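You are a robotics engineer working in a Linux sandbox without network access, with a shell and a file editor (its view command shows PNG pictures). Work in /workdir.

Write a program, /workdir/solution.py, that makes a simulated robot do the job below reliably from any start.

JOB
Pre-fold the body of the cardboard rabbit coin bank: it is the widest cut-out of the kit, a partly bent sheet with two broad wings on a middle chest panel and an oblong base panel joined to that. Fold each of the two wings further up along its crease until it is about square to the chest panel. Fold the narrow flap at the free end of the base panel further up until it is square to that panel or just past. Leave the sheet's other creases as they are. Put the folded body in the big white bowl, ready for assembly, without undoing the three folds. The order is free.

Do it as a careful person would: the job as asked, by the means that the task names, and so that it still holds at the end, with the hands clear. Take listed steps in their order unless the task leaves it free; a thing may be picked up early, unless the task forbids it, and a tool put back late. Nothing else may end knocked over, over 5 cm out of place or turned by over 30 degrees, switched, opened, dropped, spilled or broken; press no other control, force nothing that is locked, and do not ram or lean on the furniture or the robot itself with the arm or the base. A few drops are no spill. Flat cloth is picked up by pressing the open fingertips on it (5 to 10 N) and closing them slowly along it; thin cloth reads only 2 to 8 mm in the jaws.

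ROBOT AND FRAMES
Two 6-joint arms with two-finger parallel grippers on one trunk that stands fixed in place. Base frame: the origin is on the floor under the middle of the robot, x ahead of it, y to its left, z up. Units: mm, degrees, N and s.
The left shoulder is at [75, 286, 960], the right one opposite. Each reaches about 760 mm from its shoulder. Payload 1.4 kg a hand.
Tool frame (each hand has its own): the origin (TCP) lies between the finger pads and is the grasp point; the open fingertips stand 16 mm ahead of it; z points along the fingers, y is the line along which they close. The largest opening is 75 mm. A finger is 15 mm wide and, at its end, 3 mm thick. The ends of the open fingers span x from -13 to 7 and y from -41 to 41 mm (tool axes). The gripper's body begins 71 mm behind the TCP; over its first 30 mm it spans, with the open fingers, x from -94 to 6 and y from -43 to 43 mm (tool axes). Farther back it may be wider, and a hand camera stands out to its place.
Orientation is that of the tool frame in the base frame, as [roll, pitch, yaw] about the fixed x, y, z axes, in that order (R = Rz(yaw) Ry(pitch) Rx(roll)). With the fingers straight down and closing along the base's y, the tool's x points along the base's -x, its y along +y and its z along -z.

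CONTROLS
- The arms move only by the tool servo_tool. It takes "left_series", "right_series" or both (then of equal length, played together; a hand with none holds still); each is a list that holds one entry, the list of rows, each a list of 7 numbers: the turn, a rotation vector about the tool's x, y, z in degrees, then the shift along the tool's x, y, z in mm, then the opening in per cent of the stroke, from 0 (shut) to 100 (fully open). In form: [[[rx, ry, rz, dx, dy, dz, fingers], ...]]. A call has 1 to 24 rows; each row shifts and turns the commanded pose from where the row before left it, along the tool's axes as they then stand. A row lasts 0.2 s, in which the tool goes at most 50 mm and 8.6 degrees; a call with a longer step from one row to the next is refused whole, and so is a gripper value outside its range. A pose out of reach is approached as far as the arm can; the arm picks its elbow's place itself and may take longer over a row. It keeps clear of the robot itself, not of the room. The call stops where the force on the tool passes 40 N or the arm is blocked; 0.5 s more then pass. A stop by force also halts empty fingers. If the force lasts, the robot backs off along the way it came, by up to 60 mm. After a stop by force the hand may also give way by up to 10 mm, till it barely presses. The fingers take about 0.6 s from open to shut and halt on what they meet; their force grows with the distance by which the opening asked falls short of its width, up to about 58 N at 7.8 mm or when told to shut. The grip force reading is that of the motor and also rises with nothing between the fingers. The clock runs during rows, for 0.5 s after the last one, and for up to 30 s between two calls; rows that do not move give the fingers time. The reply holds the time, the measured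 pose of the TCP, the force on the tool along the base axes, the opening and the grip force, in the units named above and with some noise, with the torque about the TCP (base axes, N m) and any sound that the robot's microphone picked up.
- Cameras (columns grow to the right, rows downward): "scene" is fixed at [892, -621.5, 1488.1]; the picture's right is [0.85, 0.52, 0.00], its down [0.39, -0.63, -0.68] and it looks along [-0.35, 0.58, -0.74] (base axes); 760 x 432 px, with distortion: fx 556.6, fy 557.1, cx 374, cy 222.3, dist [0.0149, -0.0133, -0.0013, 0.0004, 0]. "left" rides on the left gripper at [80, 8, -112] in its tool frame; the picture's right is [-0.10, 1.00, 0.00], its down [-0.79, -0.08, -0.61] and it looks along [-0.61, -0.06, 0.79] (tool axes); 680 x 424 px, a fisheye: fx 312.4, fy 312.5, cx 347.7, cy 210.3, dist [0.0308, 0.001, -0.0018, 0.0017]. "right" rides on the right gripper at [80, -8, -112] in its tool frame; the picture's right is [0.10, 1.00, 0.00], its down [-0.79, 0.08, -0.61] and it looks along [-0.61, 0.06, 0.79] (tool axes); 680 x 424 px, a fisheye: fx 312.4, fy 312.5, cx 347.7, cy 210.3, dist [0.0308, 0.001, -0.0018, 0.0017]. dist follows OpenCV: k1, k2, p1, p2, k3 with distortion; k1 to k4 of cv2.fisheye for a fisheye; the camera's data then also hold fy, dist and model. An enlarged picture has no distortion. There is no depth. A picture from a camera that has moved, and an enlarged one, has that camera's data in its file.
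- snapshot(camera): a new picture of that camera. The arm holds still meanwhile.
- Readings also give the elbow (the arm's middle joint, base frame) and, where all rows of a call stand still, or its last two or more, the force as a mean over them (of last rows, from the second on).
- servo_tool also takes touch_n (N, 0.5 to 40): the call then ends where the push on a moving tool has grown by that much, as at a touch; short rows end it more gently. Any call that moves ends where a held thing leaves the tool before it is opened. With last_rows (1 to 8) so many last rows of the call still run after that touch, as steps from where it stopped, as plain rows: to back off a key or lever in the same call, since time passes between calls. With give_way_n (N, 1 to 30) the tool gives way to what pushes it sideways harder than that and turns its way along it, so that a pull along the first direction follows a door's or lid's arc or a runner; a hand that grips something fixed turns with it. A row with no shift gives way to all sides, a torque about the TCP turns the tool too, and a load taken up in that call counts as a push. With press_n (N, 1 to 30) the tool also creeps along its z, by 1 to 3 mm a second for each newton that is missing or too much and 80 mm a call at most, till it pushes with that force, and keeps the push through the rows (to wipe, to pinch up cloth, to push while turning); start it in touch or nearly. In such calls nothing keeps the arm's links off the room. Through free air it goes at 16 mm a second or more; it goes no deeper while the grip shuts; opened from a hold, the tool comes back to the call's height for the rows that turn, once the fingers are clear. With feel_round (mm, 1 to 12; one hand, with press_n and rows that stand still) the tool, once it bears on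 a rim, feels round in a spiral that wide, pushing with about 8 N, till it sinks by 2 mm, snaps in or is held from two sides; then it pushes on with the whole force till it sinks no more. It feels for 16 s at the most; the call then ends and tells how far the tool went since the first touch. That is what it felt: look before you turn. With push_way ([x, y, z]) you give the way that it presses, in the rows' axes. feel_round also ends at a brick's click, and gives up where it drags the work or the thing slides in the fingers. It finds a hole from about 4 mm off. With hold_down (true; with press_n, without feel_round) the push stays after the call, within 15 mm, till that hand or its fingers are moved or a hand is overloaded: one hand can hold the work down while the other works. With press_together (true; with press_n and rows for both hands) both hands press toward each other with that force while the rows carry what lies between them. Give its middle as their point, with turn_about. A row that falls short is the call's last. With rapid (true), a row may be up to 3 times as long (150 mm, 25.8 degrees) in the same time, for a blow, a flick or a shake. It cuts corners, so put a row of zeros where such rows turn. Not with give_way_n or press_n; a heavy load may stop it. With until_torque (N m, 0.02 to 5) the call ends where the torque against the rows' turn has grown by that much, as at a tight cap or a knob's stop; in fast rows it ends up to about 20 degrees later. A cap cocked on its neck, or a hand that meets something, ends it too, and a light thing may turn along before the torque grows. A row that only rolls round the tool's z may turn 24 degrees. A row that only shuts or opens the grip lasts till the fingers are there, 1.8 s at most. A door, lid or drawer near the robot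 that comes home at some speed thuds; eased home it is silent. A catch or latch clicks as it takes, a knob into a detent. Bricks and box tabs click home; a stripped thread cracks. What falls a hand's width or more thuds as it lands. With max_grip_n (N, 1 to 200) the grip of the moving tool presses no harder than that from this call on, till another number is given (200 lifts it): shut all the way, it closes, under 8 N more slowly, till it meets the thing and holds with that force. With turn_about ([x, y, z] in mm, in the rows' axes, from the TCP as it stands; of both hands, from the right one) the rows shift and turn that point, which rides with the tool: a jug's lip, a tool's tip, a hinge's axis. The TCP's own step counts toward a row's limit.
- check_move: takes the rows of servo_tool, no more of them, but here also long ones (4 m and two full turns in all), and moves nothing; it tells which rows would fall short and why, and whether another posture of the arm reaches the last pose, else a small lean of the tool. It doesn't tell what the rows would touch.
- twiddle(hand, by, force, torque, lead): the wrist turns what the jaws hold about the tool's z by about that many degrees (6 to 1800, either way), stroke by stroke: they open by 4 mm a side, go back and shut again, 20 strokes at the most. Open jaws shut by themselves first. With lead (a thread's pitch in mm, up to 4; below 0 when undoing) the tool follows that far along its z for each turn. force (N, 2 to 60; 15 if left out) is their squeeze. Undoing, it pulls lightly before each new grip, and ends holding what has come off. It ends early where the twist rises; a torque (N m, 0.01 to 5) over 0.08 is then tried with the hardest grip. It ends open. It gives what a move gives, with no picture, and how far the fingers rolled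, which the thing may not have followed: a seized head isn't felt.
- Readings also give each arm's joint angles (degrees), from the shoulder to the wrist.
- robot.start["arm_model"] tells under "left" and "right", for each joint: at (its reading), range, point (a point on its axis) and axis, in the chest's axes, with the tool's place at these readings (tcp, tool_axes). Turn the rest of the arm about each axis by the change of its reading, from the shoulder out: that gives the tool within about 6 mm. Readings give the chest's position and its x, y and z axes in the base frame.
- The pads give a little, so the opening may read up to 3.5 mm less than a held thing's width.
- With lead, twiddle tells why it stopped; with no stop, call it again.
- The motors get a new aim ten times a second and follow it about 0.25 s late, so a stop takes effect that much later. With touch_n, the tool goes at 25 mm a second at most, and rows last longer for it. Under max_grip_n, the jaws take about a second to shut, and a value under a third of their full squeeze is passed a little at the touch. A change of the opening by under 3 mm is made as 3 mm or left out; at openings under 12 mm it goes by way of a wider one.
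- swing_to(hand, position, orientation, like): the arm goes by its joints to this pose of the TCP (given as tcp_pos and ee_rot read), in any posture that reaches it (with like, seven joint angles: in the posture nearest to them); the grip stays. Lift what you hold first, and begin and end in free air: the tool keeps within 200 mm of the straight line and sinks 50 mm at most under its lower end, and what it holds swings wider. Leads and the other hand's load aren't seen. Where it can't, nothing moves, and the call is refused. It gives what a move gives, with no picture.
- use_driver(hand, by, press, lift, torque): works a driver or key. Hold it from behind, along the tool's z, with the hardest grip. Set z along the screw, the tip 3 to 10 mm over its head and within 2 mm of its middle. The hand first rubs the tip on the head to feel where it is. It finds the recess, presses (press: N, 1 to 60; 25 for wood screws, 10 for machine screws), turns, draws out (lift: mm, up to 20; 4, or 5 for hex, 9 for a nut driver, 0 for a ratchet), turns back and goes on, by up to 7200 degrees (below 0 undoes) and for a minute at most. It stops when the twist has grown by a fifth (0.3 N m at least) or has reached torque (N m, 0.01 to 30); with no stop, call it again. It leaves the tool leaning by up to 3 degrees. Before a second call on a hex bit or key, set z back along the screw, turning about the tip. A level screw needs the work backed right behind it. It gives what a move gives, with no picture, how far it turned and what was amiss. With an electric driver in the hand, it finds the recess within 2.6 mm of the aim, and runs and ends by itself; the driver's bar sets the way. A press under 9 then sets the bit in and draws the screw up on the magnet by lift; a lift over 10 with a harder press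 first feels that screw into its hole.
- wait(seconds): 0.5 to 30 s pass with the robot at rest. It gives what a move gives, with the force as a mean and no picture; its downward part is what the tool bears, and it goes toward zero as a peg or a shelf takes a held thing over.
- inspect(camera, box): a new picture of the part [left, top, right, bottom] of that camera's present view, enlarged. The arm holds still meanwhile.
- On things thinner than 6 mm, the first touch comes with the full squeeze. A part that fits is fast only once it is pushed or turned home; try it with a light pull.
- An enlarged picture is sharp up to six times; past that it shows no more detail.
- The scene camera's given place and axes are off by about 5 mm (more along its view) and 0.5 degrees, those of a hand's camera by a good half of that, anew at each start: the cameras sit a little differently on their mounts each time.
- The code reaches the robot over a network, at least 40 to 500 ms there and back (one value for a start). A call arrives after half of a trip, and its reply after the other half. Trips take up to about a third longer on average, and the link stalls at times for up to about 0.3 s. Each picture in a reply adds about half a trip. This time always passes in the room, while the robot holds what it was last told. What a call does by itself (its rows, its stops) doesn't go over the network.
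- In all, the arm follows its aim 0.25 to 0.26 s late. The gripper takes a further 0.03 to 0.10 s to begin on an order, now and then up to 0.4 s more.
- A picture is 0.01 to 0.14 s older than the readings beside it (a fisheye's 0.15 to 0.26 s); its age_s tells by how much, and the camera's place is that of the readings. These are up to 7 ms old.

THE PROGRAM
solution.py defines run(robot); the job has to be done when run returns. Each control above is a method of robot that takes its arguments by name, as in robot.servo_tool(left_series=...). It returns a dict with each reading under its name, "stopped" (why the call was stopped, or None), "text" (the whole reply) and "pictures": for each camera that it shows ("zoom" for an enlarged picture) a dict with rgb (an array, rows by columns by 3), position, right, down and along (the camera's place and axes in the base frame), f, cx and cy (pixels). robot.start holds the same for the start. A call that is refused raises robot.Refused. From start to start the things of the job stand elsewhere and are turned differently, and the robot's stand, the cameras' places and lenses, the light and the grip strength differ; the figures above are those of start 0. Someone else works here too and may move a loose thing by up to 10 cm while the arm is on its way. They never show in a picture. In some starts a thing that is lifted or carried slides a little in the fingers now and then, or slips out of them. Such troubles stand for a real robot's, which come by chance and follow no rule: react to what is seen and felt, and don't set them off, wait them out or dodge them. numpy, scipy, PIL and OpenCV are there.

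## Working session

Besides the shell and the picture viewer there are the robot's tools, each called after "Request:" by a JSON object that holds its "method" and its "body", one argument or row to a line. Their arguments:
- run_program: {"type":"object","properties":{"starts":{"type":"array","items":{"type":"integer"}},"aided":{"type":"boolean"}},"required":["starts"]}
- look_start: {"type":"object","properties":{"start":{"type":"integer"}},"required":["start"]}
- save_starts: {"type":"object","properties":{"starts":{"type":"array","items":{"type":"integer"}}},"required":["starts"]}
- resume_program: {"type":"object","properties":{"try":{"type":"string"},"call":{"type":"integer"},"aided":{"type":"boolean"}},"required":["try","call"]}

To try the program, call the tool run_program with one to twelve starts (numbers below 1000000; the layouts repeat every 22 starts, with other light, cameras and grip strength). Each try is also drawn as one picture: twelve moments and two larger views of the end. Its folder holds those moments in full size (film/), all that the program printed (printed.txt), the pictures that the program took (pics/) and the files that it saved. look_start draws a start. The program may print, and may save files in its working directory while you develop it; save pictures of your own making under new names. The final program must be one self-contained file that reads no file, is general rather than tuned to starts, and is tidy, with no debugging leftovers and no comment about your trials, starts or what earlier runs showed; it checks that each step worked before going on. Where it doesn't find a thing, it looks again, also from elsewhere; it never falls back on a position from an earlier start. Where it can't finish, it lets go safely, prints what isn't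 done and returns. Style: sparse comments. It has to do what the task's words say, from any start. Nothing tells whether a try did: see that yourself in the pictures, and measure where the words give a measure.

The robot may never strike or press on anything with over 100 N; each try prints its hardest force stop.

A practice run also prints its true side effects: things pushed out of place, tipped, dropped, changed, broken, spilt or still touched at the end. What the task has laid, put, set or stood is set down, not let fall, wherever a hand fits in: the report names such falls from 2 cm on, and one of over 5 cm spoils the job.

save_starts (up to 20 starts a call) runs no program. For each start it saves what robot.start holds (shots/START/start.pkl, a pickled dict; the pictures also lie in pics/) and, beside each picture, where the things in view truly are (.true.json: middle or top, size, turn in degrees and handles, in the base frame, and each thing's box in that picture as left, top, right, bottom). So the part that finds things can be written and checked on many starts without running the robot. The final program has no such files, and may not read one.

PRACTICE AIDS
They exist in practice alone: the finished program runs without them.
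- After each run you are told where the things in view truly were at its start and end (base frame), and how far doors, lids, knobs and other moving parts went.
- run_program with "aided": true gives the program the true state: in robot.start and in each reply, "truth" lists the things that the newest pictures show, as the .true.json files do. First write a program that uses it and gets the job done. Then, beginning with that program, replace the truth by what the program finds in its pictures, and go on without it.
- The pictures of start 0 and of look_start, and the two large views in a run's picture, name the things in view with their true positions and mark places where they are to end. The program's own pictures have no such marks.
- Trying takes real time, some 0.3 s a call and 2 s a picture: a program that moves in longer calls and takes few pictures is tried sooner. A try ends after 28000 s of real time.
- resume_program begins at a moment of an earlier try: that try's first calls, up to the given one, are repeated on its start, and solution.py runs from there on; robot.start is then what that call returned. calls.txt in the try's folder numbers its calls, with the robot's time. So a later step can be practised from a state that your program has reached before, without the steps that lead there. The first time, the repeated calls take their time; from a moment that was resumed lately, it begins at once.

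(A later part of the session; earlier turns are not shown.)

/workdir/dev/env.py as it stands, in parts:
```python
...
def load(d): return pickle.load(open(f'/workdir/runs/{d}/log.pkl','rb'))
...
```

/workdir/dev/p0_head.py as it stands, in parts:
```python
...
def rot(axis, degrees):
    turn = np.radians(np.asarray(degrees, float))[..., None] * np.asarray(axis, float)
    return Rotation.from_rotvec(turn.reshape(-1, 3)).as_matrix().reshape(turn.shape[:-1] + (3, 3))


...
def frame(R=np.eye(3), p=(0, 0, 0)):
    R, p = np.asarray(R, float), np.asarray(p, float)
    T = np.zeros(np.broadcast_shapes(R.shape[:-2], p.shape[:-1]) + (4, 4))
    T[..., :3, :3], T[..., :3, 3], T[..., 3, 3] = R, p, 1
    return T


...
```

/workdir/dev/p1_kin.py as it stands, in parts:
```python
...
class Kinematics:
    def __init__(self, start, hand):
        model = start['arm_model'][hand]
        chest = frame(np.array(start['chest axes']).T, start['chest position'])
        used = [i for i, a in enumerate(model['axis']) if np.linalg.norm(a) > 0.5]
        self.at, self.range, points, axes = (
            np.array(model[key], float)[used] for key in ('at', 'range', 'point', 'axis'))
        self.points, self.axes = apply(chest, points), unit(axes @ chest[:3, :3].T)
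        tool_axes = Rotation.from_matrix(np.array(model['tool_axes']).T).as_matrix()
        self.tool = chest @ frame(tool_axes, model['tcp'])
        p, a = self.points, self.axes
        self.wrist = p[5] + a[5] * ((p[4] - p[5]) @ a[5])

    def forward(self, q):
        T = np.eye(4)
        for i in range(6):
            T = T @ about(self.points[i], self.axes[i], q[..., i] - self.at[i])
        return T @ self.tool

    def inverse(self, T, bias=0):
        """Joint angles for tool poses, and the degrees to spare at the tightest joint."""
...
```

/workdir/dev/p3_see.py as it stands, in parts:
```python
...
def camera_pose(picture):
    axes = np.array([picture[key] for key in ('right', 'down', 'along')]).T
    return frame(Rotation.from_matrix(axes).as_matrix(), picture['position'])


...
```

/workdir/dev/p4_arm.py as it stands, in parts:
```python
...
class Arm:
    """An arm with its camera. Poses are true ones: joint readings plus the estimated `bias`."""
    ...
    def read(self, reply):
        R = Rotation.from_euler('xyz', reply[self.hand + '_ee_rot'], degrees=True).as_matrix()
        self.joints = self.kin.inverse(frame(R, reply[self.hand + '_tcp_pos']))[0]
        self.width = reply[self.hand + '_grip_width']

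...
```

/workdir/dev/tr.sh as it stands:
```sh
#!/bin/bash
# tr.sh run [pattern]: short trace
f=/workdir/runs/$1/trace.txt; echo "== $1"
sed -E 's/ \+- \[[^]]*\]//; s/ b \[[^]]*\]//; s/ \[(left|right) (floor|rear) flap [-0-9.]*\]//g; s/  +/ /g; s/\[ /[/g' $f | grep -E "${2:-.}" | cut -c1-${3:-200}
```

```bash
cd /workdir; ls runs; dev/tr.sh 008_start8 . 190; ls runs/008_start8 | head; cat dev/t.py
```

```text
003_start2
003_start5
004_start2
005_start4
006_start21
006_start9
007_start2
008_start0
008_start4
008_start8
== 008_start8
#3 survey 0.82/458 0.80/444 0.26/158 0.36/216 0.55/274 0.55/274 0.03/12 0.98/494 0.49/246 [486.1 -6.4 1.1] [-1. -0.8 0.7] [8.3 42.5 44.9 53.6] [695.5 -116.7 828. ] | true [478. 0. 1.] [-0. -
#3 PICK_UP t 0.0 left left wing lean -30 flip -1 rating 16.5 [0. 4. 4.]
#7 look 0.91/490 0.92/488 0.10/62 0.16/132 0.96/454 d7.2 [481.8 -0.7 0.9] [-0.3 -0.1 0.6] [8.4 43.9 45.2 45.2] | true [478. 0. 1.] [-0. -0. 0.] F45.0 L44.9 R45.0 C7.9 
#9 look 0.94/416 d4.8 [477.2 0.8 1.1] [-0.3 -0.1 -0. ] [8.4 44.1 45.3 45.1] | true [478. 0. 1.] [-0. -0. 0.] F45.0 L44.9 R45.0 C7.9 
#15 look 0.89/458 d2.2 [479.2 -0.1 1.5] [-0.4 -0.2 0. ] [8.3 44.3 45.5 45.1] | true [478. 0. 1.] [-0. -0. 0.] F45.0 L44.9 R45.0 C7.9 
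#18 look 0.89/440 d0.3 [479.2 0. 1.2] [-0.4 -0.2 -0. ] [8.3 44.5 45.4 45.2] | true [478. 0. 1.] [-0. -0. 0.] F45.0 L44.9 R45.0 C7.9 
#19 pinched w 0.7 miss [-1. 0.1 0.1] | true [478. 0. 1.] [0.6 0. 0. ] F45.0 L45.1 R44.9 C7.8 
#21 hold 0.90/376 w 0.7 [479. 0.1 16.1] [0.6 -0.2 0. ] | true [478. 0. 15.] [0.6 0. 0. ] F45.0 L44.8 R44.8 C7.8 
#23 hold 1.00/418 w 0.7 [405.1 21.3 15.3] [0.8 0.4 30.7] | true [403. 23. 15.] [1.1 0.3 30.7] F45.0 L44.2 R44.7 C7.7 
#30 look 0.99/460 d2.6 [408.5 21.8 0.6] [-0.4 -0.2 30.9] [7.3 44.5 44.3 44.3] | true [404. 22. 1.] [-0. -0. 30.7] F45.0 L43.6 R43.4 C6.1 
#30 FOLD t 54.7 left end flap lean -15 flip 1 rating 13.0 [0. 4. 4.]
#33 look 0.99/424 d11.1 [398. 25.4 0.5] [-0. 0.3 30.8] [6.6 44.5 43.3 44.1] | true [404. 22. 1.] [-0. -0. 30.7] F45.0 L43.6 R43.4 C6.1 
#35 look 1.00/592 d3.4 [401.3 24.7 0.3] [-0.2 0. 31. ] [6.2 44.4 43.4 43.8] | true [404. 22. 1.] [-0. -0. 30.7] F45.0 L43.6 R43.4 C6.1 
#39 look 0.99/560 d0.5 [401.2 25. 0.6] [-0.4 -0. 30.9] [6.1 44.6 43.6 43.5] | true [404. 22. 1.] [-0. -0. 30.7] F45.0 L43.6 R43.4 C6.1 
#40 pinched w 0.4 miss [-0.9 -0.5 0. ] | true [404. 22. 1.] [0.3 -1.1 30.7] F62.6 L43.6 R43.4 C6.5 
#50 look 0.99/444 d4.7 [401.8 29.7 0.5] [-0.1 0.1 30.9] [5.5 95.8 43.7 43.6] | true [405. 25. 1.] [-0. -0. 30.7] F95.4 L44.0 R43.9 C4.9 
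#50 FOLD t 93.8 left left wing lean -30 flip -1 rating 15.0 [-0.3 4. 4. ]
#52 look 1.00/602 d0.5 [401.7 29.3 0.3] [0. 0.5 30.8] [4.9 95.8 44. 43.9] | true [405. 25. 1.] [-0. -0. 30.7] F95.4 L44.0 R43.9 C4.9 
#54 look 1.00/528 d1.1 [402.3 30.2 0.6] [-0.6 -0. 30.7] [5.3 96. 44.5 44.1] | true [405. 25. 1.] [-0. -0. 30.7] F95.4 L44.0 R43.9 C4.9 
#56 look 1.00/534 d2.1 [401.2 28.5 1.1] [-0.5 -0.3 30.5] [5.6 95.9 44.4 44.1] | true [405. 25. 1.] [-0. -0. 30.7] F95.4 L44.0 R43.9 C4.9 
#58 pinched w 0.7 miss [1.1 0.7 -0.3] | true [405. 25. 1.] [-0.6 -0.2 30.7] F95.4 L44.5 R43.9 C5.1 
#65 look 1.00/574 d1.9 [399.6 27.9 0.4] [0. 0.5 30.4] [5.5 95.9 82.6 44.1] | true [403. 23. 1.] [-0. -0. 30.2] F95.1 L82.5 R44.0 C5.7 
#67 look 0.99/552 d2.2 [401.3 29.3 0.5] [-0.2 0.4 30.6] [6. 96. 82.6 44.1] | true [403. 23. 1.] [-0. -0. 30.2] F95.1 L82.5 R44.0 C5.7 
#73 look 1.00/550 d0.4 [401.2 29. 0.7] [-0.3 0.2 30.6] [6.3 96. 82.8 44.2] | true [403. 23. 1.] [-0. -0. 30.2] F95.1 L82.5 R44.0 C5.7 
#75 look 1.00/544 d2.3 [399.8 27.3 0.8] [-0.3 0.1 30.4] [6.4 96. 82.8 44.3] | true [403. 23. 1.] [-0. -0. 30.2] F95.1 L82.5 R44.0 C5.7 
#77 pinched w 0.7 miss [0.7 1.1 0.7] | true [403. 24. 1.] [-0. -0. 30.7] F95.1 L82.7 R44.1 C6.0 
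#85 look 1.00/554 d1.2 [399.1 26.4 0.5] [0.2 0.3 30.6] [5.7 96. 87.4 44. ] | true [403. 21. 1.] [-0. -0. 30.2] F94.9 L87.2 R43.6 C5.5 
#85 FOLD t 156.1 right right wing lean -30 flip 1 rating 15.0 [-0.3 6.7 4. ]
#91 look 0.97/596 0.97/596 0.22/122 0.97/596 1.00/624 d3.0 [401.6 25. 0.9] [-0.1 -0.1 30.4] [5.1 96. 87.3 44.1] | true [403. 21. 1.] [-0. -0. 30.2] F94.9 L87.2 R43.6 C5.5 
#93 look 1.00/576 d2.6 [400.3 27.1 0.5] [0.4 0.1 30.8] [5.7 96. 87. 43.9] | true [403. 21. 1.] [-0. -0. 30.2] F94.9 L87.2 R43.6 C5.5 
#96 look 0.98/556 d2.7 [398.4 28.9 0.8] [0.4 0. 30.9] [5.9 96.1 86.9 43.8] | true [403. 21. 1.] [-0. -0. 30.2] F94.9 L87.2 R43.6 C5.5 
#99 pinched w 0.7 miss [0.9 -0.2 0.6] | true [403. 21. 1.] [0.6 0.2 29.9] F94.8 L87.1 R44.0 C5.6 
#111 look 1.00/564 d2.2 [397.5 30.9 1.4] [0.1 -0. 30.5] [4.9 96.1 86.6 82.6] | true [401. 25. 1.] [-0. -0. 29.4] F94.4 L86.3 R82.4 C4.6
#113 look 1.00/620 d1.5 [398.3 29.9 0.5] [-0. 0.2 30.3] [4.9 96.1 86.2 82.7] | true [401. 25. 1.] [-0. -0. 29.4] F94.4 L86.3 R82.4 C4.6
#117 look 0.98/524 d2.4 [396.9 31.8 1. ] [0.2 0.1 30.7] [4.9 96.2 86.1 82.7] | true [401. 25. 1.] [-0. -0. 29.4] F94.4 L86.3 R82.4 C4.6
#121 pinched w 0.7 miss [-0.8 -0.1 -0.1] | true [401. 25. 1.] [-0. -0. 29.4] F94.4 L86.2 R83.0 C4.8
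#132 look 1.00/544 d2.0 [395.3 33. 1.3] [-0. 0.3 30.4] [4.6 96.2 85.9 86.7] | true [399. 28. 1.] [-0. -0. 29.4] F94.2 L85.8 R86.5 C5.1 
#132 DELIVER t 244.8 right left wing lean -48 flip -1 rating 15.1 [-0.3 6.7 7.3]
#132 PICK_UP t 244.8 right left wing lean -48 flip -1 rating 15.1 [-0.3 6.7 7.3]
the right arm stopped: out of reach
#135 DELIVER t 253.2 right left wing lean -48 flip -1 rating 15.1 [-0.3 6.7 7.3]
#135 PICK_UP t 253.2 right left wing lean -48 flip -1 rating 15.1 [-0.3 6.7 7.3]
the right arm stopped: out of reach
#138 DELIVER t 259.9 right left wing lean -48 flip -1 rating 15.1 [-0.3 6.7 7.3]
#138 PICK_UP t 259.9 right left wing lean -48 flip -1 rating 15.1 [-0.3 6.7 7.3]
#140 look 1.00/502 d2.8 [397.9 32. 1. ] [-0.5 0.1 29.7] [4.9 96.2 85.9 86.1] | true [399. 28. 1.] [-0. -0. 29.4] F94.2 L85.8 R86.5 C5.1 
#146 look 1.00/514 d2.9 [396.4 34.5 1.3] [-0.3 -0. 30. ] [5. 96.2 85.8 86. ] | true [399. 28. 1.] [-0. -0. 29.4] F94.2 L85.8 R86.5 C5.1 
#152 look 1.00/510 d1.1 [396. 35.5 1.5] [-0.5 -0.2 30. ] [5.4 96.1 86.1 85.5] | true [399. 28. 1.] [-0. -0. 29.4] F94.2 L85.8 R86.5 C5.1 
#158 pinched w 0.7 miss [-4. 0.4 0.6] | true [399. 28. 1.] [-0. -0. 29.4] F94.1 L85.7 R86.3 C5.3 
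#160 hold 1.00/418 w 0.7 [393.1 32.5 7.6] [-0.9 0.7 29.1] | true [396. 25. 7.] [-0.8 0.9 28.6] F94.1 L86.1 R86.1 C5.4 
#161 watch 0.97/156 [696.4 -111.4 828. ] | true [680. -100. 828.] rel [284. -125. 61.]
#164 hold 1.00/458 w 0.7 [698.9 -114.5 86.7] [1. -7.9 50.1] | true [699. -122. 88.] [1.2 -8.2 49.5] F93.9 L84.9 R85.6 C6.0 
#165 sight 0.73/232 0.73/232 0.75/240 0.72/232 0.75/240 0.74/236 0.69/224 0.74/238 0.66/216 [-17.7 19. 0.1] [678.7 -92.4 828.1] rel [-20.1 22.1 -18.5] | true [680. -100. 828.] rel [-19. 22. 
#171 hold 1.00/458 w 0.7 [684.2 -91.9 74.8] [0.3 -9.8 49.9] | true [685. -102. 75.] [0.1 -10.1 49.6] F93.7 L84.2 R85.3 C6.5 
#172 sight 0.57/194 0.57/194 0.49/164 0.57/194 0.57/192 0.57/194 0.57/194 0.46/154 0.49/166 [-1. 2.7 1.5] [677.7 -89.7 829.6] rel [-6.5 2.1 -5.1] | true [680. -100. 828.] rel [-5. 2. -7.]
#177 release | true [678. -100. 44.] [0.6 -9.7 49.6] F93.6 L83.8 R85.1 C8.7
END #182 t 336.2 cpu 13 0.99/166 | true [679. -100. 35.] [4.4 -8.1 50.1] F93.6 L83.9 R85.1 C12.3
calls.txt
film
film.png
log.pkl
pics
printed.txt
solution.py
trace.txt
exec(open('env.py').read())
class R: pass
r=R();r.start=pickle.load(open(f'../shots/0/start.pkl','rb'));A=[Arm(r,h) for h in('left','right')]
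def d(m): return '%s %s l%d f%d'%(m.arm.hand[0],NAMES[m.grip.panel][:4],m.grip.lean,np.sign(m.grip.tool[2,1]))
for x,y in ((378,0),(378,-50),(428,0),(428,-100),(478,0),(528,-50),(578,-100)):
    S=Sheet(shift((x,y,RESTING)));B=Bowl(shift((x+202,y-100,TABLE)));t0=time.time()
    F=Sheet(S.pose,(0,8,95,86,86))
    T=[fold_moves(A,S,FLAP),fold_moves(A,S.bent(FLAP,95),LEFT),fold_moves(A,S.bent(FLAP,95).bent(LEFT,86),RIGHT),delivery_moves(A,F,B)];t1=time.time()
    print(x,y,[len(t) for t in T],['%.0f %s'%(a,d(m)) for a,m in(best_move(t,S.pose,B) for t in T)],'%.1f'%(t1-t0))
    rows,cols=np.indices(MAP_SHAPE);px=cols*MAP_STEP+MAP_CORNER[0];py=rows*MAP_STEP+MAP_CORNER[1]
    free=(px>x-140)&(px<x+60)&(abs(py-y)<90)
    m,P=best_relocation(S,B,free,carry_moves(A,S),T)
    print('   ->',d(m),'%.0f %.0f'%(rate(m,S.pose,B),rate(m,P,B)),P[:2,3]-S.pose[:2,3],'%.0f'%rotvec(P[:3,:3])[2],['%.0f %s'%(a,d(m)) for a,m in(best_move(t,P,B) for t in T)],'%.1f'%(time.time()-t1))
    a,m=best_move(T[3],P,B);a,p=best_release(m.arm,F,m.keys[1],B);q=p@inv(m.keys[1]);print('   release %.1f'%a,q[:3,3]-B.pose[:3,3],rotvec(q[:3,:3]))
```

View /workdir/start0/pics/000_scene.png

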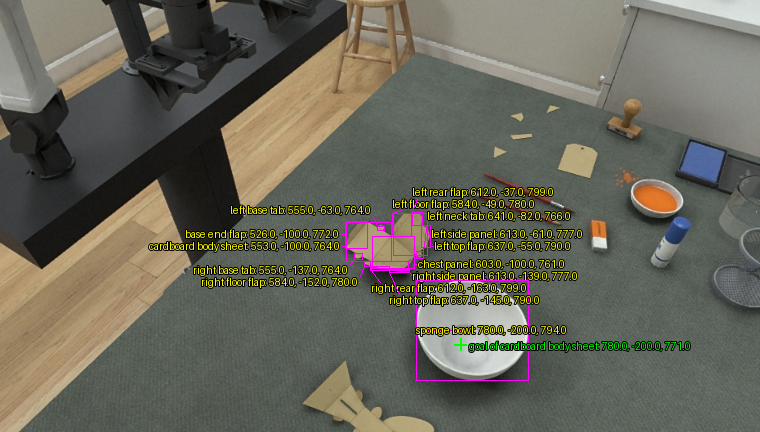

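```bash
cd /workdir/dev; cat > b1.py <<'EOF'
exec(open('env.py').read())
L=load('008_start8')
for i in range(131,141):
    n,k,r=L[i]
    print(i,n,{a:(len(b[0]) if 'series' in a else b) for a,b in k.items()})
    print('   ',r.get('text','')[:600].replace('\n',' | '))
s=pickle.load(open('../shots/0/start.pkl','rb'))
print(s['arm_model']['right'])
EOF
python3 b1.py
```

```text
131 servo_tool {'right_series': 6}
    t: 244.8 | left_tcp_pos: [323.8, 416.5, 1020.5] | left_ee_rot: [-179.6, -0.2, -109.0] | left_contact_force: [0.5, -0.4, 0.0] | left_mean force: [1.1, 0.44, 0.67] | left_ft_torque: [0.06, 0.0, 0.03] | left_grip_width: 19.6 | left_grasp_force: 0.0 | left_joint angles: [-29.9, 11.0, 0.0, 83.3, 85.5, 89.6, 41.2] | left_elbow: [121.0, 334.9, 1219.2] | right_tcp_pos: [366.4, -7.9, 859.9] | right_ee_rot: [-157.5, 28.4, -121.5] | right_contact_force: [3.3, 2.5, -1.6] | right_mean force: [3.58, 4.11, -1.55] | right_ft_torque: [0.0, 0.03, 0.05] | right_grip_width: 19.6 | right_grasp_force: 0.1 | right_joint angles: [51.7, 22.4, 0.0, 111
132 inspect {'camera': 'right', 'box': [280, 31, 488, 244]}
    2.71 times; it has an f, cx and cy of its own
133 servo_tool {'right_series': 13}
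    t: 249.2 | left_tcp_pos: [323.8, 416.5, 1020.5] | left_ee_rot: [-179.5, -0.2, -109.0] | left_contact_force: [0.8, 1.7, -1.0] | left_ft_torque: [0.09, 0.03, -0.01] | left_grip_width: 19.6 | left_grasp_force: 0.1 | left_joint angles: [-29.9, 11.0, 0.0, 83.3, 85.5, 89.6, 41.2] | left_elbow: [121.0, 334.9, 1219.2] | right_tcp_pos: [320.6, 53.0, 862.3] | right_ee_rot: [-172.8, 48.8, -162.6] | right_contact_force: [1.2, -0.1, 1.7] | right_ft_torque: [-0.03, 0.04, 0.02] | right_grip_width: 19.6 | right_grasp_force: 0.1 | right_joint angles: [64.6, 24.1, 0.0, 111.8, 11.5, 129.3, 38.6] | right_elbow: [115.1, -183.9, 1200.9] | right han
134 servo_tool {'right_series': 5}
    t: 251.2 | left_tcp_pos: [323.8, 416.4, 1020.5] | left_ee_rot: [-179.5, -0.2, -109.0] | left_contact_force: [0.7, 1.2, -0.1] | left_mean force: [1.14, 0.48, 0.26] | left_ft_torque: [0.04, -0.03, 0.06] | left_grip_width: 19.6 | left_grasp_force: 0.0 | left_joint angles: [-29.9, 11.0, 0.0, 83.3, 85.5, 89.6, 41.2] | left_elbow: [121.0, 334.9, 1219.2] | right_tcp_pos: [320.2, 52.8, 862.1] | right_ee_rot: [-172.7, 48.8, -162.5] | right_contact_force: [1.0, 0.7, 0.8] | right_mean force: [0.44, 0.51, 1.5] | right_ft_torque: [-0.03, 0.07, 0.05] | right_grip_width: 19.6 | right_grasp_force: 0.0 | right_joint angles: [64.6, 24.1, 0.0, 1
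135 servo_tool {'right_series': 5}
    t: 253.2 | left_tcp_pos: [323.7, 416.6, 1020.3] | left_ee_rot: [-179.5, -0.2, -109.0] | left_contact_force: [1.0, 0.4, 0.5] | left_ft_torque: [0.02, -0.02, 0.06] | left_grip_width: 19.6 | left_grasp_force: 0.1 | left_joint angles: [-29.9, 11.0, 0.0, 83.3, 85.5, 89.5, 41.2] | left_elbow: [121.0, 334.9, 1219.2] | right_tcp_pos: [278.2, 44.8, 892.4] | right_ee_rot: [-171.4, 48.7, -161.6] | right_contact_force: [1.6, 2.7, -0.7] | right_ft_torque: [-0.02, 0.04, 0.07] | right_grip_width: 19.6 | right_grasp_force: 0.0 | right_joint angles: [70.4, 17.5, 0.0, 112.7, 22.3, 132.7, 45.0] | right_elbow: [93.0, -206.1, 1212.1] | right joint
136 servo_tool {'right_series': 9}
    t: 255.9 | left_tcp_pos: [323.7, 416.6, 1020.3] | left_ee_rot: [-179.5, -0.2, -109.0] | left_contact_force: [1.6, 0.6, 0.7] | left_ft_torque: [0.02, 0.02, 0.04] | left_grip_width: 19.6 | left_grasp_force: 0.0 | left_joint angles: [-29.9, 11.0, 0.0, 83.4, 85.5, 89.5, 41.2] | left_elbow: [121.0, 334.9, 1219.2] | right_tcp_pos: [319.8, 53.8, 861.7] | right_ee_rot: [-172.2, 49.2, -162.5] | right_contact_force: [-0.7, 1.2, 3.0] | right_ft_torque: [-0.09, 0.02, -0.04] | right_grip_width: 19.6 | right_grasp_force: 0.0 | right_joint angles: [65.0, 24.6, 0.0, 111.5, 11.9, 130.2, 39.1] | right_elbow: [115.0, -182.2, 1200.1] | right hand
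137 servo_tool {'right_series': 5}
    t: 257.9 | left_tcp_pos: [323.7, 416.6, 1020.4] | left_ee_rot: [-179.5, -0.2, -109.0] | left_contact_force: [0.9, 0.8, 0.3] | left_mean force: [1.04, 0.34, 0.02] | left_ft_torque: [0.02, 0.02, 0.05] | left_grip_width: 19.6 | left_grasp_force: 0.1 | left_joint angles: [-29.9, 11.0, 0.0, 83.4, 85.5, 89.5, 41.2] | left_elbow: [121.0, 334.9, 1219.2] | right_tcp_pos: [319.8, 53.7, 861.6] | right_ee_rot: [-172.1, 49.2, -162.5] | right_contact_force: [-1.4, 0.4, 2.3] | right_mean force: [-0.73, 0.6, 2.21] | right_ft_torque: [-0.04, -0.04, -0.04] | right_grip_width: 19.6 | right_grasp_force: 0.1 | right_joint angles: [65.0, 24.6, 0.0,
138 servo_tool {'right_series': 5}
    t: 259.9 | left_tcp_pos: [323.7, 416.6, 1020.4] | left_ee_rot: [-179.5, -0.2, -109.0] | left_contact_force: [0.5, 0.4, 0.7] | left_ft_torque: [0.05, -0.01, 0.04] | left_grip_width: 19.6 | left_grasp_force: 0.1 | left_joint angles: [-29.9, 11.0, 0.0, 83.4, 85.5, 89.5, 41.2] | left_elbow: [121.0, 334.9, 1219.2] | right_tcp_pos: [281.5, 42.6, 889.7] | right_ee_rot: [-170.7, 47.9, -160.9] | right_contact_force: [0.9, -0.3, -2.7] | right_ft_torque: [0.03, 0.01, 0.04] | right_grip_width: 19.6 | right_grasp_force: 0.0 | right_joint angles: [69.7, 17.9, 0.0, 112.5, 22.4, 132.0, 44.1] | right_elbow: [95.1, -205.2, 1211.0] | right joint
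139 servo_tool {'right_series': 8}
    t: 262.8 | left_tcp_pos: [323.7, 416.6, 1020.4] | left_ee_rot: [-179.5, -0.2, -109.0] | left_contact_force: [0.9, 0.0, -0.1] | left_mean force: [1.16, 0.56, 0.13] | left_ft_torque: [0.03, -0.01, 0.04] | left_grip_width: 19.6 | left_grasp_force: 0.0 | left_joint angles: [-29.9, 11.0, 0.0, 83.4, 85.5, 89.5, 41.2] | left_elbow: [121.0, 334.9, 1219.2] | right_tcp_pos: [321.7, 46.6, 842.4] | right_ee_rot: [-171.1, 47.9, -161.0] | right_contact_force: [-1.0, 1.3, 2.0] | right_mean force: [-0.78, 0.32, 2.37] | right_ft_torque: [-0.02, -0.01, -0.05] | right_grip_width: 19.6 | right_grasp_force: 0.0 | right_joint angles: [64.1, 26.2, 0
140 inspect {'camera': 'right', 'box': [210, 46, 388, 222]}
    3.31 times; it has an f, cx and cy of its own
{'at': [25.56, 6.58, 0.0, 88.67, 84.54, 89.56, 25.49], 'range': [[-148.0, 173.0], [-88.0, 118.0], [0.0, 0.0], [2.0, 175.0], [-88.0, 88.0], [2.0, 178.0], [-118.0, 118.0]], 'point': [[60.0, -300.0, -40.9], [78.0, -291.3, 0.0], [78.0, -291.3, 0.0], [105.3, -278.3, 262.3], [330.4, -170.6, 299.6], [366.3, -153.5, 225.7], [330.6, -170.2, 190.3]], 'axis': [[0.0, 0.0, 1.0], [-0.4315, 0.9021, 0.0], [0.0, 0.0, 0.0], [-0.4315, 0.9021, 0.0], [-0.4315, 0.9021, 0.0], [-0.9021, -0.4315, -0.0036], [-0.0001, 0.0085, -1.0]], 'slides': [False, False, False, False, False, False, False], 'tcp': [286.6, -169.2, 59.3], 'tool_axes': [[-1.0, -0.0013, 0.0001], [-0.0013, 1.0, 0.0085], [-0.0001, 0.0085, -1.0]]}
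```

```bash
cd /workdir; ls shots; ls runs/008_start8/film; python3 - <<'EOF'
import cv2,glob,numpy as np
ims=[cv2.imread(f'shots/{s}/pics/'+[f for f in sorted(__import__("os").listdir(f"shots/{s}/pics")) if f.endswith('scene.png')][0]) for s in (0,2,8,15)]
ims=[cv2.resize(i,(760,432)) for i in ims]
cv2.imwrite('pics/a.png',np.vstack([np.hstack(ims[:2]),np.hstack(ims[2:])]))
EOF
```

```text
0
1
10
11
12
13
14
15
16
17
18
19
2
20
21
3
4
5
6
7
8
9
00_0s.png
01_17s.png
02_39s.png
03_62s.png
04_85s.png
05_108s.png
06_139s.png
07_166s.png
08_207s.png
09_245s.png
10_303s.png
11_337s.png
```

View /workdir/pics/a.png

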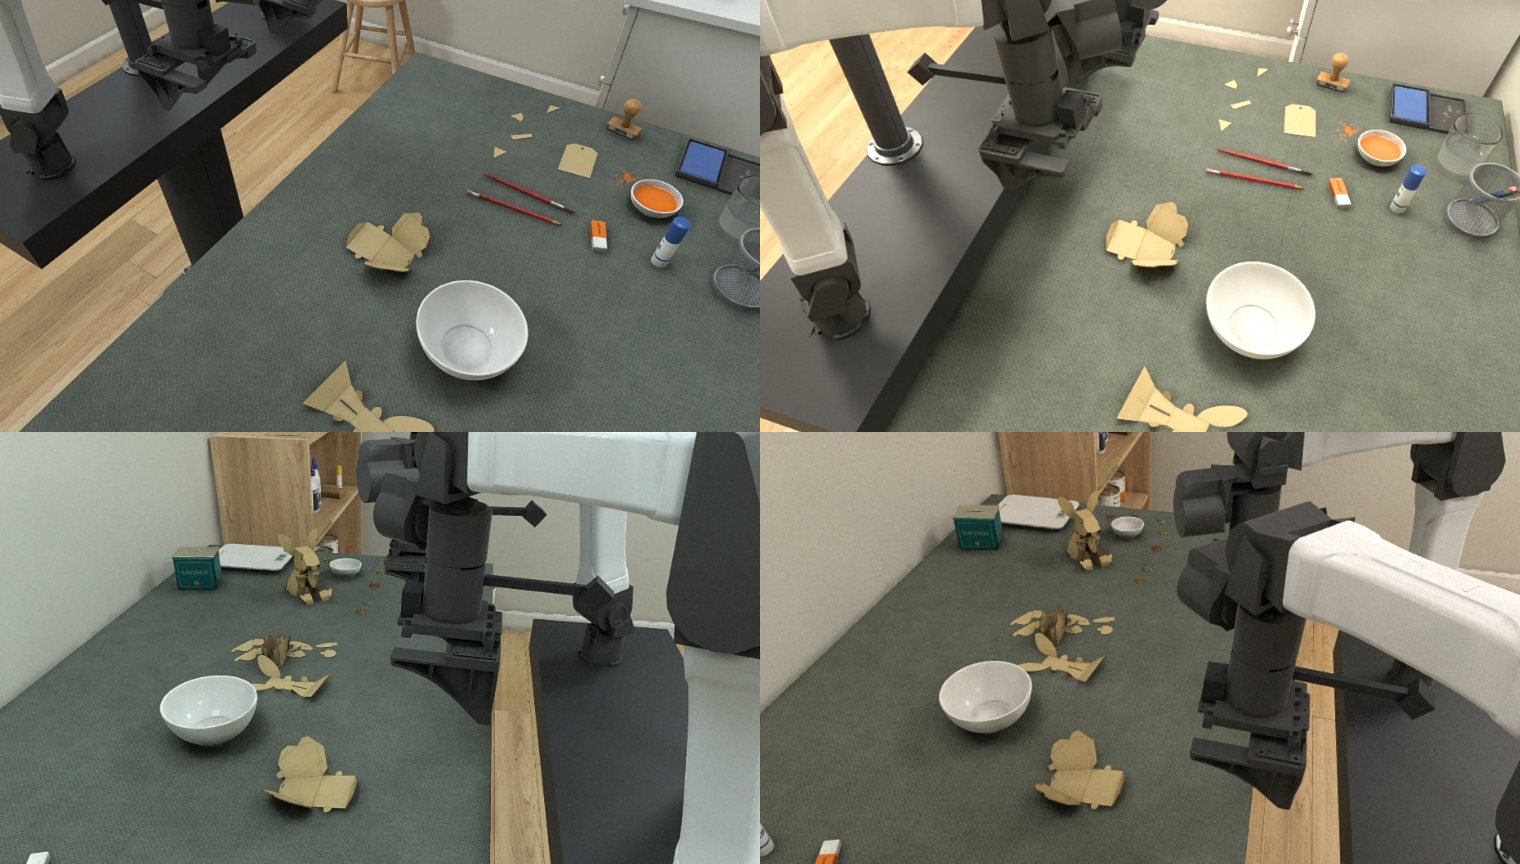

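```bash
cd /workdir/dev; cat > b1.py <<'EOF'
exec(open('env.py').read())
L=load('008_start8')
for i in (133,136):
    print(L[i][2]['text'][560:]); print([k for k in L[i][2]])
def ray(s,u,v):
    p=pickle.load(open(f'../shots/{s}/start.pkl','rb'))['pictures']['scene']
    T=camera_pose(p);d=T[:3,:3]@np.array([(u-p['cx'])/p['f'],(v-p['cy'])/p['fy'],1]);return T[:3,3],d,p['rgb'].shape
for s,pts in ((0,[(13,240),(346,5),(45,267),(50,168),(133,68)]),(2,[(860-760,430),(1010-760,185),(893-760,152),(832-760,325)]),(8,[(532,621-432),(552,863-432),(603,658-432)])):
    for u,v in pts:
        o,d,sh=ray(s,u,v); u*=sh[1]/760;v*=sh[0]/432; o,d,sh=ray(s,u,v)
        print(s,(u,v),sh,[ (o+d*(z-o[2])/d[2]).round() for z in (880,900,920)])
EOF
python3 b1.py
```

```text
elbow: [115.1, -183.9, 1200.9]
right hand out of reach, approached as far as the arm can: row 11 (row 11: the arm would meet the robot's body; short by 14.0 mm and 0.0 degrees)
right joints allow a turn about the tool's z of: [0.0, -160.0]
chest position: [0.0, -0.1, 959.9]
chest axes: [[1.0, 0.0, 0.0], [0.0, 1.0, 0.0], [0.0, 0.0, 1.0]]
['stopped', 'text', 't', 'left_tcp_pos', 'left_ee_rot', 'left_contact_force', 'left_ft_torque', 'left_grip_width', 'left_grasp_force', 'left_joint angles', 'left_elbow', 'right_tcp_pos', 'right_ee_rot', 'right_contact_force', 'right_ft_torque', 'right_grip_width', 'right_grasp_force', 'right_joint angles', 'right_elbow', 'right hand out of reach, approached as far as the arm can', "right joints allow a turn about the tool's z of", 'chest position', 'chest axes', 'truth', 'pictures']
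lbow: [115.0, -182.2, 1200.1]
right hand out of reach, approached as far as the arm can: row 7 (row 7: the arm would meet the robot's body; short by 16.0 mm and 0.0 degrees)
right joints allow a turn about the tool's z of: [0.0, -160.0]
chest position: [0.0, -0.1, 959.9]
chest axes: [[1.0, 0.0, 0.0], [0.0, 1.0, 0.0], [0.0, 0.0, 1.0]]
['stopped', 'text', 't', 'left_tcp_pos', 'left_ee_rot', 'left_contact_force', 'left_ft_torque', 'left_grip_width', 'left_grasp_force', 'left_joint angles', 'left_elbow', 'right_tcp_pos', 'right_ee_rot', 'right_contact_force', 'right_ft_torque', 'right_grip_width', 'right_grasp_force', 'right_joint angles', 'right_elbow', 'right hand out of reach, approached as far as the arm can', "right joints allow a turn about the tool's z of", 'chest position', 'chest axes', 'truth', 'pictures']
0 (13.0, 240.0) (432, 760, 3) [array([ 174., -447.,  880.]), array([ 197., -453.,  900.]), array([ 221., -459.,  920.])]
0 (346.0, 5.0) (432, 760, 3) [array([186., 403., 880.]), array([209., 369., 900.]), array([232., 335., 920.])]
0 (45.0, 267.0) (432, 760, 3) [array([ 255., -455.,  880.]), array([ 276., -460.,  900.]), array([ 297., -466.,  920.])]
0 (50.0, 168.0) (432, 760, 3) [array([  86., -319.,  880.]), array([ 112., -329.,  900.]), array([ 139., -339.,  920.])]
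0 (133.0, 68.0) (432, 760, 3) [array([-29., -41., 880.]), array([  2., -60., 900.]), array([ 32., -79., 920.])]
2 (100.0, 430.0) (432, 760, 3) [array([ 168., -424.,  880.]), array([ 179., -428.,  900.]), array([ 190., -432.,  920.])]
2 (250.0, 185.0) (432, 760, 3) [array([171., -32., 880.]), array([182., -48., 900.]), array([193., -64., 920.])]
2 (133.0, 152.0) (432, 760, 3) [array([-38., -22., 880.]), array([-20., -38., 900.]), array([ -3., -54., 920.])]
2 (72.0, 325.0) (432, 760, 3) [array([  58., -319.,  880.]), array([  72., -326.,  900.]), array([  86., -333.,  920.])]
8 (532.0, 189.0) (432, 760, 3) [array([ 178., -392.,  880.]), array([ 182., -350.,  900.]), array([ 187., -308.,  920.])]
8 (552.0, 431.0) (432, 760, 3) [array([183., 175., 880.]), array([187., 194., 900.]), array([191., 212., 920.])]
8 (603.0, 226.0) (432, 760, 3) [array([  69., -273.,  880.]), array([  78., -236.,  900.]), array([  87., -199.,  920.])]
```

```bash
cd /workdir/dev; cat > b2.py <<'EOF'
exec(open('env.py').read())
import sys
np.set_printoptions(precision=2)
L=load(sys.argv[1]);a,b=int(sys.argv[2]),int(sys.argv[3])
class R: pass
r=R();r.start=L[0][2];A={h:Arm(r,h) for h in('left','right')}
for i,(n,k,rep) in enumerate(L[:b+1]):
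    if n!='servo_tool': 
        if i>=a: print(i,n)
        continue
    h=[x for x in k if 'series' in x][0].split('_')[0];arm=A[h]
    for row in k[h+'_series'][0]: arm.aim=arm.aim@frame(rot(row[:3],1),row[3:6])
    arm.read(rep)
    q=arm.kin.inverse(arm.aim)[0]
    if i>=a: print(i,h[0],len(k[h+'_series'][0]),'aim',q,'aim-read',q-arm.joints,rep[h+'_contact_force'])
    if 'out of reach' in rep['text'] or rep['stopped']: arm.aim=arm.kin.forward(arm.joints)
EOF
python3 b2.py 008_start8 139 160
```

```text
139 r 8 aim [ 64.35  26.27 113.35   8.58 129.08  38.06] aim-read [ 0.3   0.07 -0.29  0.09  0.18  0.5 ] [-1.0, 1.3, 2.0]
140 inspect
141 r 6 aim [ 59.86  32.13 106.31   6.81 127.33  33.55] aim-read [ 0.25 -0.21 -0.54  0.11  0.13  0.42] [-0.5, -1.3, 0.7]
142 r 2 aim [ 60.2   31.19 106.12   7.41 127.93  34.15] aim-read [ 0.56 -1.07 -0.81  0.86  0.77  1.01] [-0.3, 0.1, 0.1]
143 r 2 aim [ 60.61  30.51 105.85   8.02 128.45  34.91] aim-read [ 0.75 -1.5  -0.84  0.92  0.89  1.01] [1.5, 2.2, -1.5]
144 r 2 aim [ 60.8   30.08 105.85   8.02 128.57  34.91] aim-read [ 0.76 -1.66 -0.74  0.33  0.9   0.9 ] [-0.6, -0.2, -2.1]
145 r 2 aim [ 60.8   30.08 105.85   6.92 128.57  33.66] aim-read [ 0.69 -1.63 -0.68  0.07  0.68  0.39] [0.7, -0.1, -1.8]
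146 inspect
147 r 9 aim [ 55.94  41.23 101.03   0.48 124.96  29.45] aim-read [ 0.46 -0.1  -1.27  0.6   0.14  0.79] [-2.7, -3.6, 1.4]
148 r 2 aim [ 56.28  40.3  100.11   1.07 125.55  30.05] aim-read [ 0.67 -1.02 -1.06  0.85  0.75  1.05] [-0.6, -2.1, -1.1]
149 r 2 aim [ 56.81  39.67 101.63   1.67 126.05  30.85] aim-read [ 0.87 -1.58 -0.02  0.63  0.68  1.17] [1.9, 1.5, -2.4]
150 r 2 aim [ 57.01  39.18 101.14   0.58 126.05  30.96] aim-read [ 0.89 -1.76 -0.62  0.02  0.78  1.21] [0.4, -0.5, -1.3]
151 r 2 aim [ 57.01  39.18 100.76   1.07 126.05  30.96] aim-read [ 0.84 -1.76 -0.83  0.54  0.68  1.19] [0.2, -0.8, -2.0]
152 inspect
153 r 2 aim [ 57.13  40.   101.06   0.08 126.12  30.9 ] aim-read [ 0.82 -0.96 -0.49  0.39  0.76  0.98] [-0.8, -2.0, -0.1]
154 r 2 aim [ 57.13  39.59 101.93   0.68 126.12  29.49] aim-read [ 0.74 -1.32 -0.32  0.74  0.78  0.7 ] [1.6, 0.8, 1.1]
155 r 2 aim [ 56.12  39.23 101.44   1.16 126.12  29.98] aim-read [ 0.27 -1.65 -0.87  0.72  0.78  1.04] [-2.0, 0.8, -2.1]
156 r 2 aim [ 56.4   39.05 100.81   1.16 126.12  30.77] aim-read [ 0.62 -1.55 -1.21  0.69  0.77  1.45] [0.5, 0.4, -2.4]
157 r 2 aim [ 56.88  39.05 100.47   1.16 126.12  31.18] aim-read [ 0.76 -1.61 -0.58  0.37  0.49  1.22] [0.3, 0.1, -2.2]
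158 r 5 aim [ 56.88  39.05 100.47   1.16 126.12  31.18] aim-read [ 0.78 -1.57 -0.59  0.52  0.57  1.26] [2.0, 0.2, -0.8]
159 r 5 aim [ 56.72  37.97 100.     3.81 126.3   31.37] aim-read [ 0.72 -1.58 -0.87  0.92  0.75  0.98] [0.8, 1.3, -2.4]
160 inspect
```

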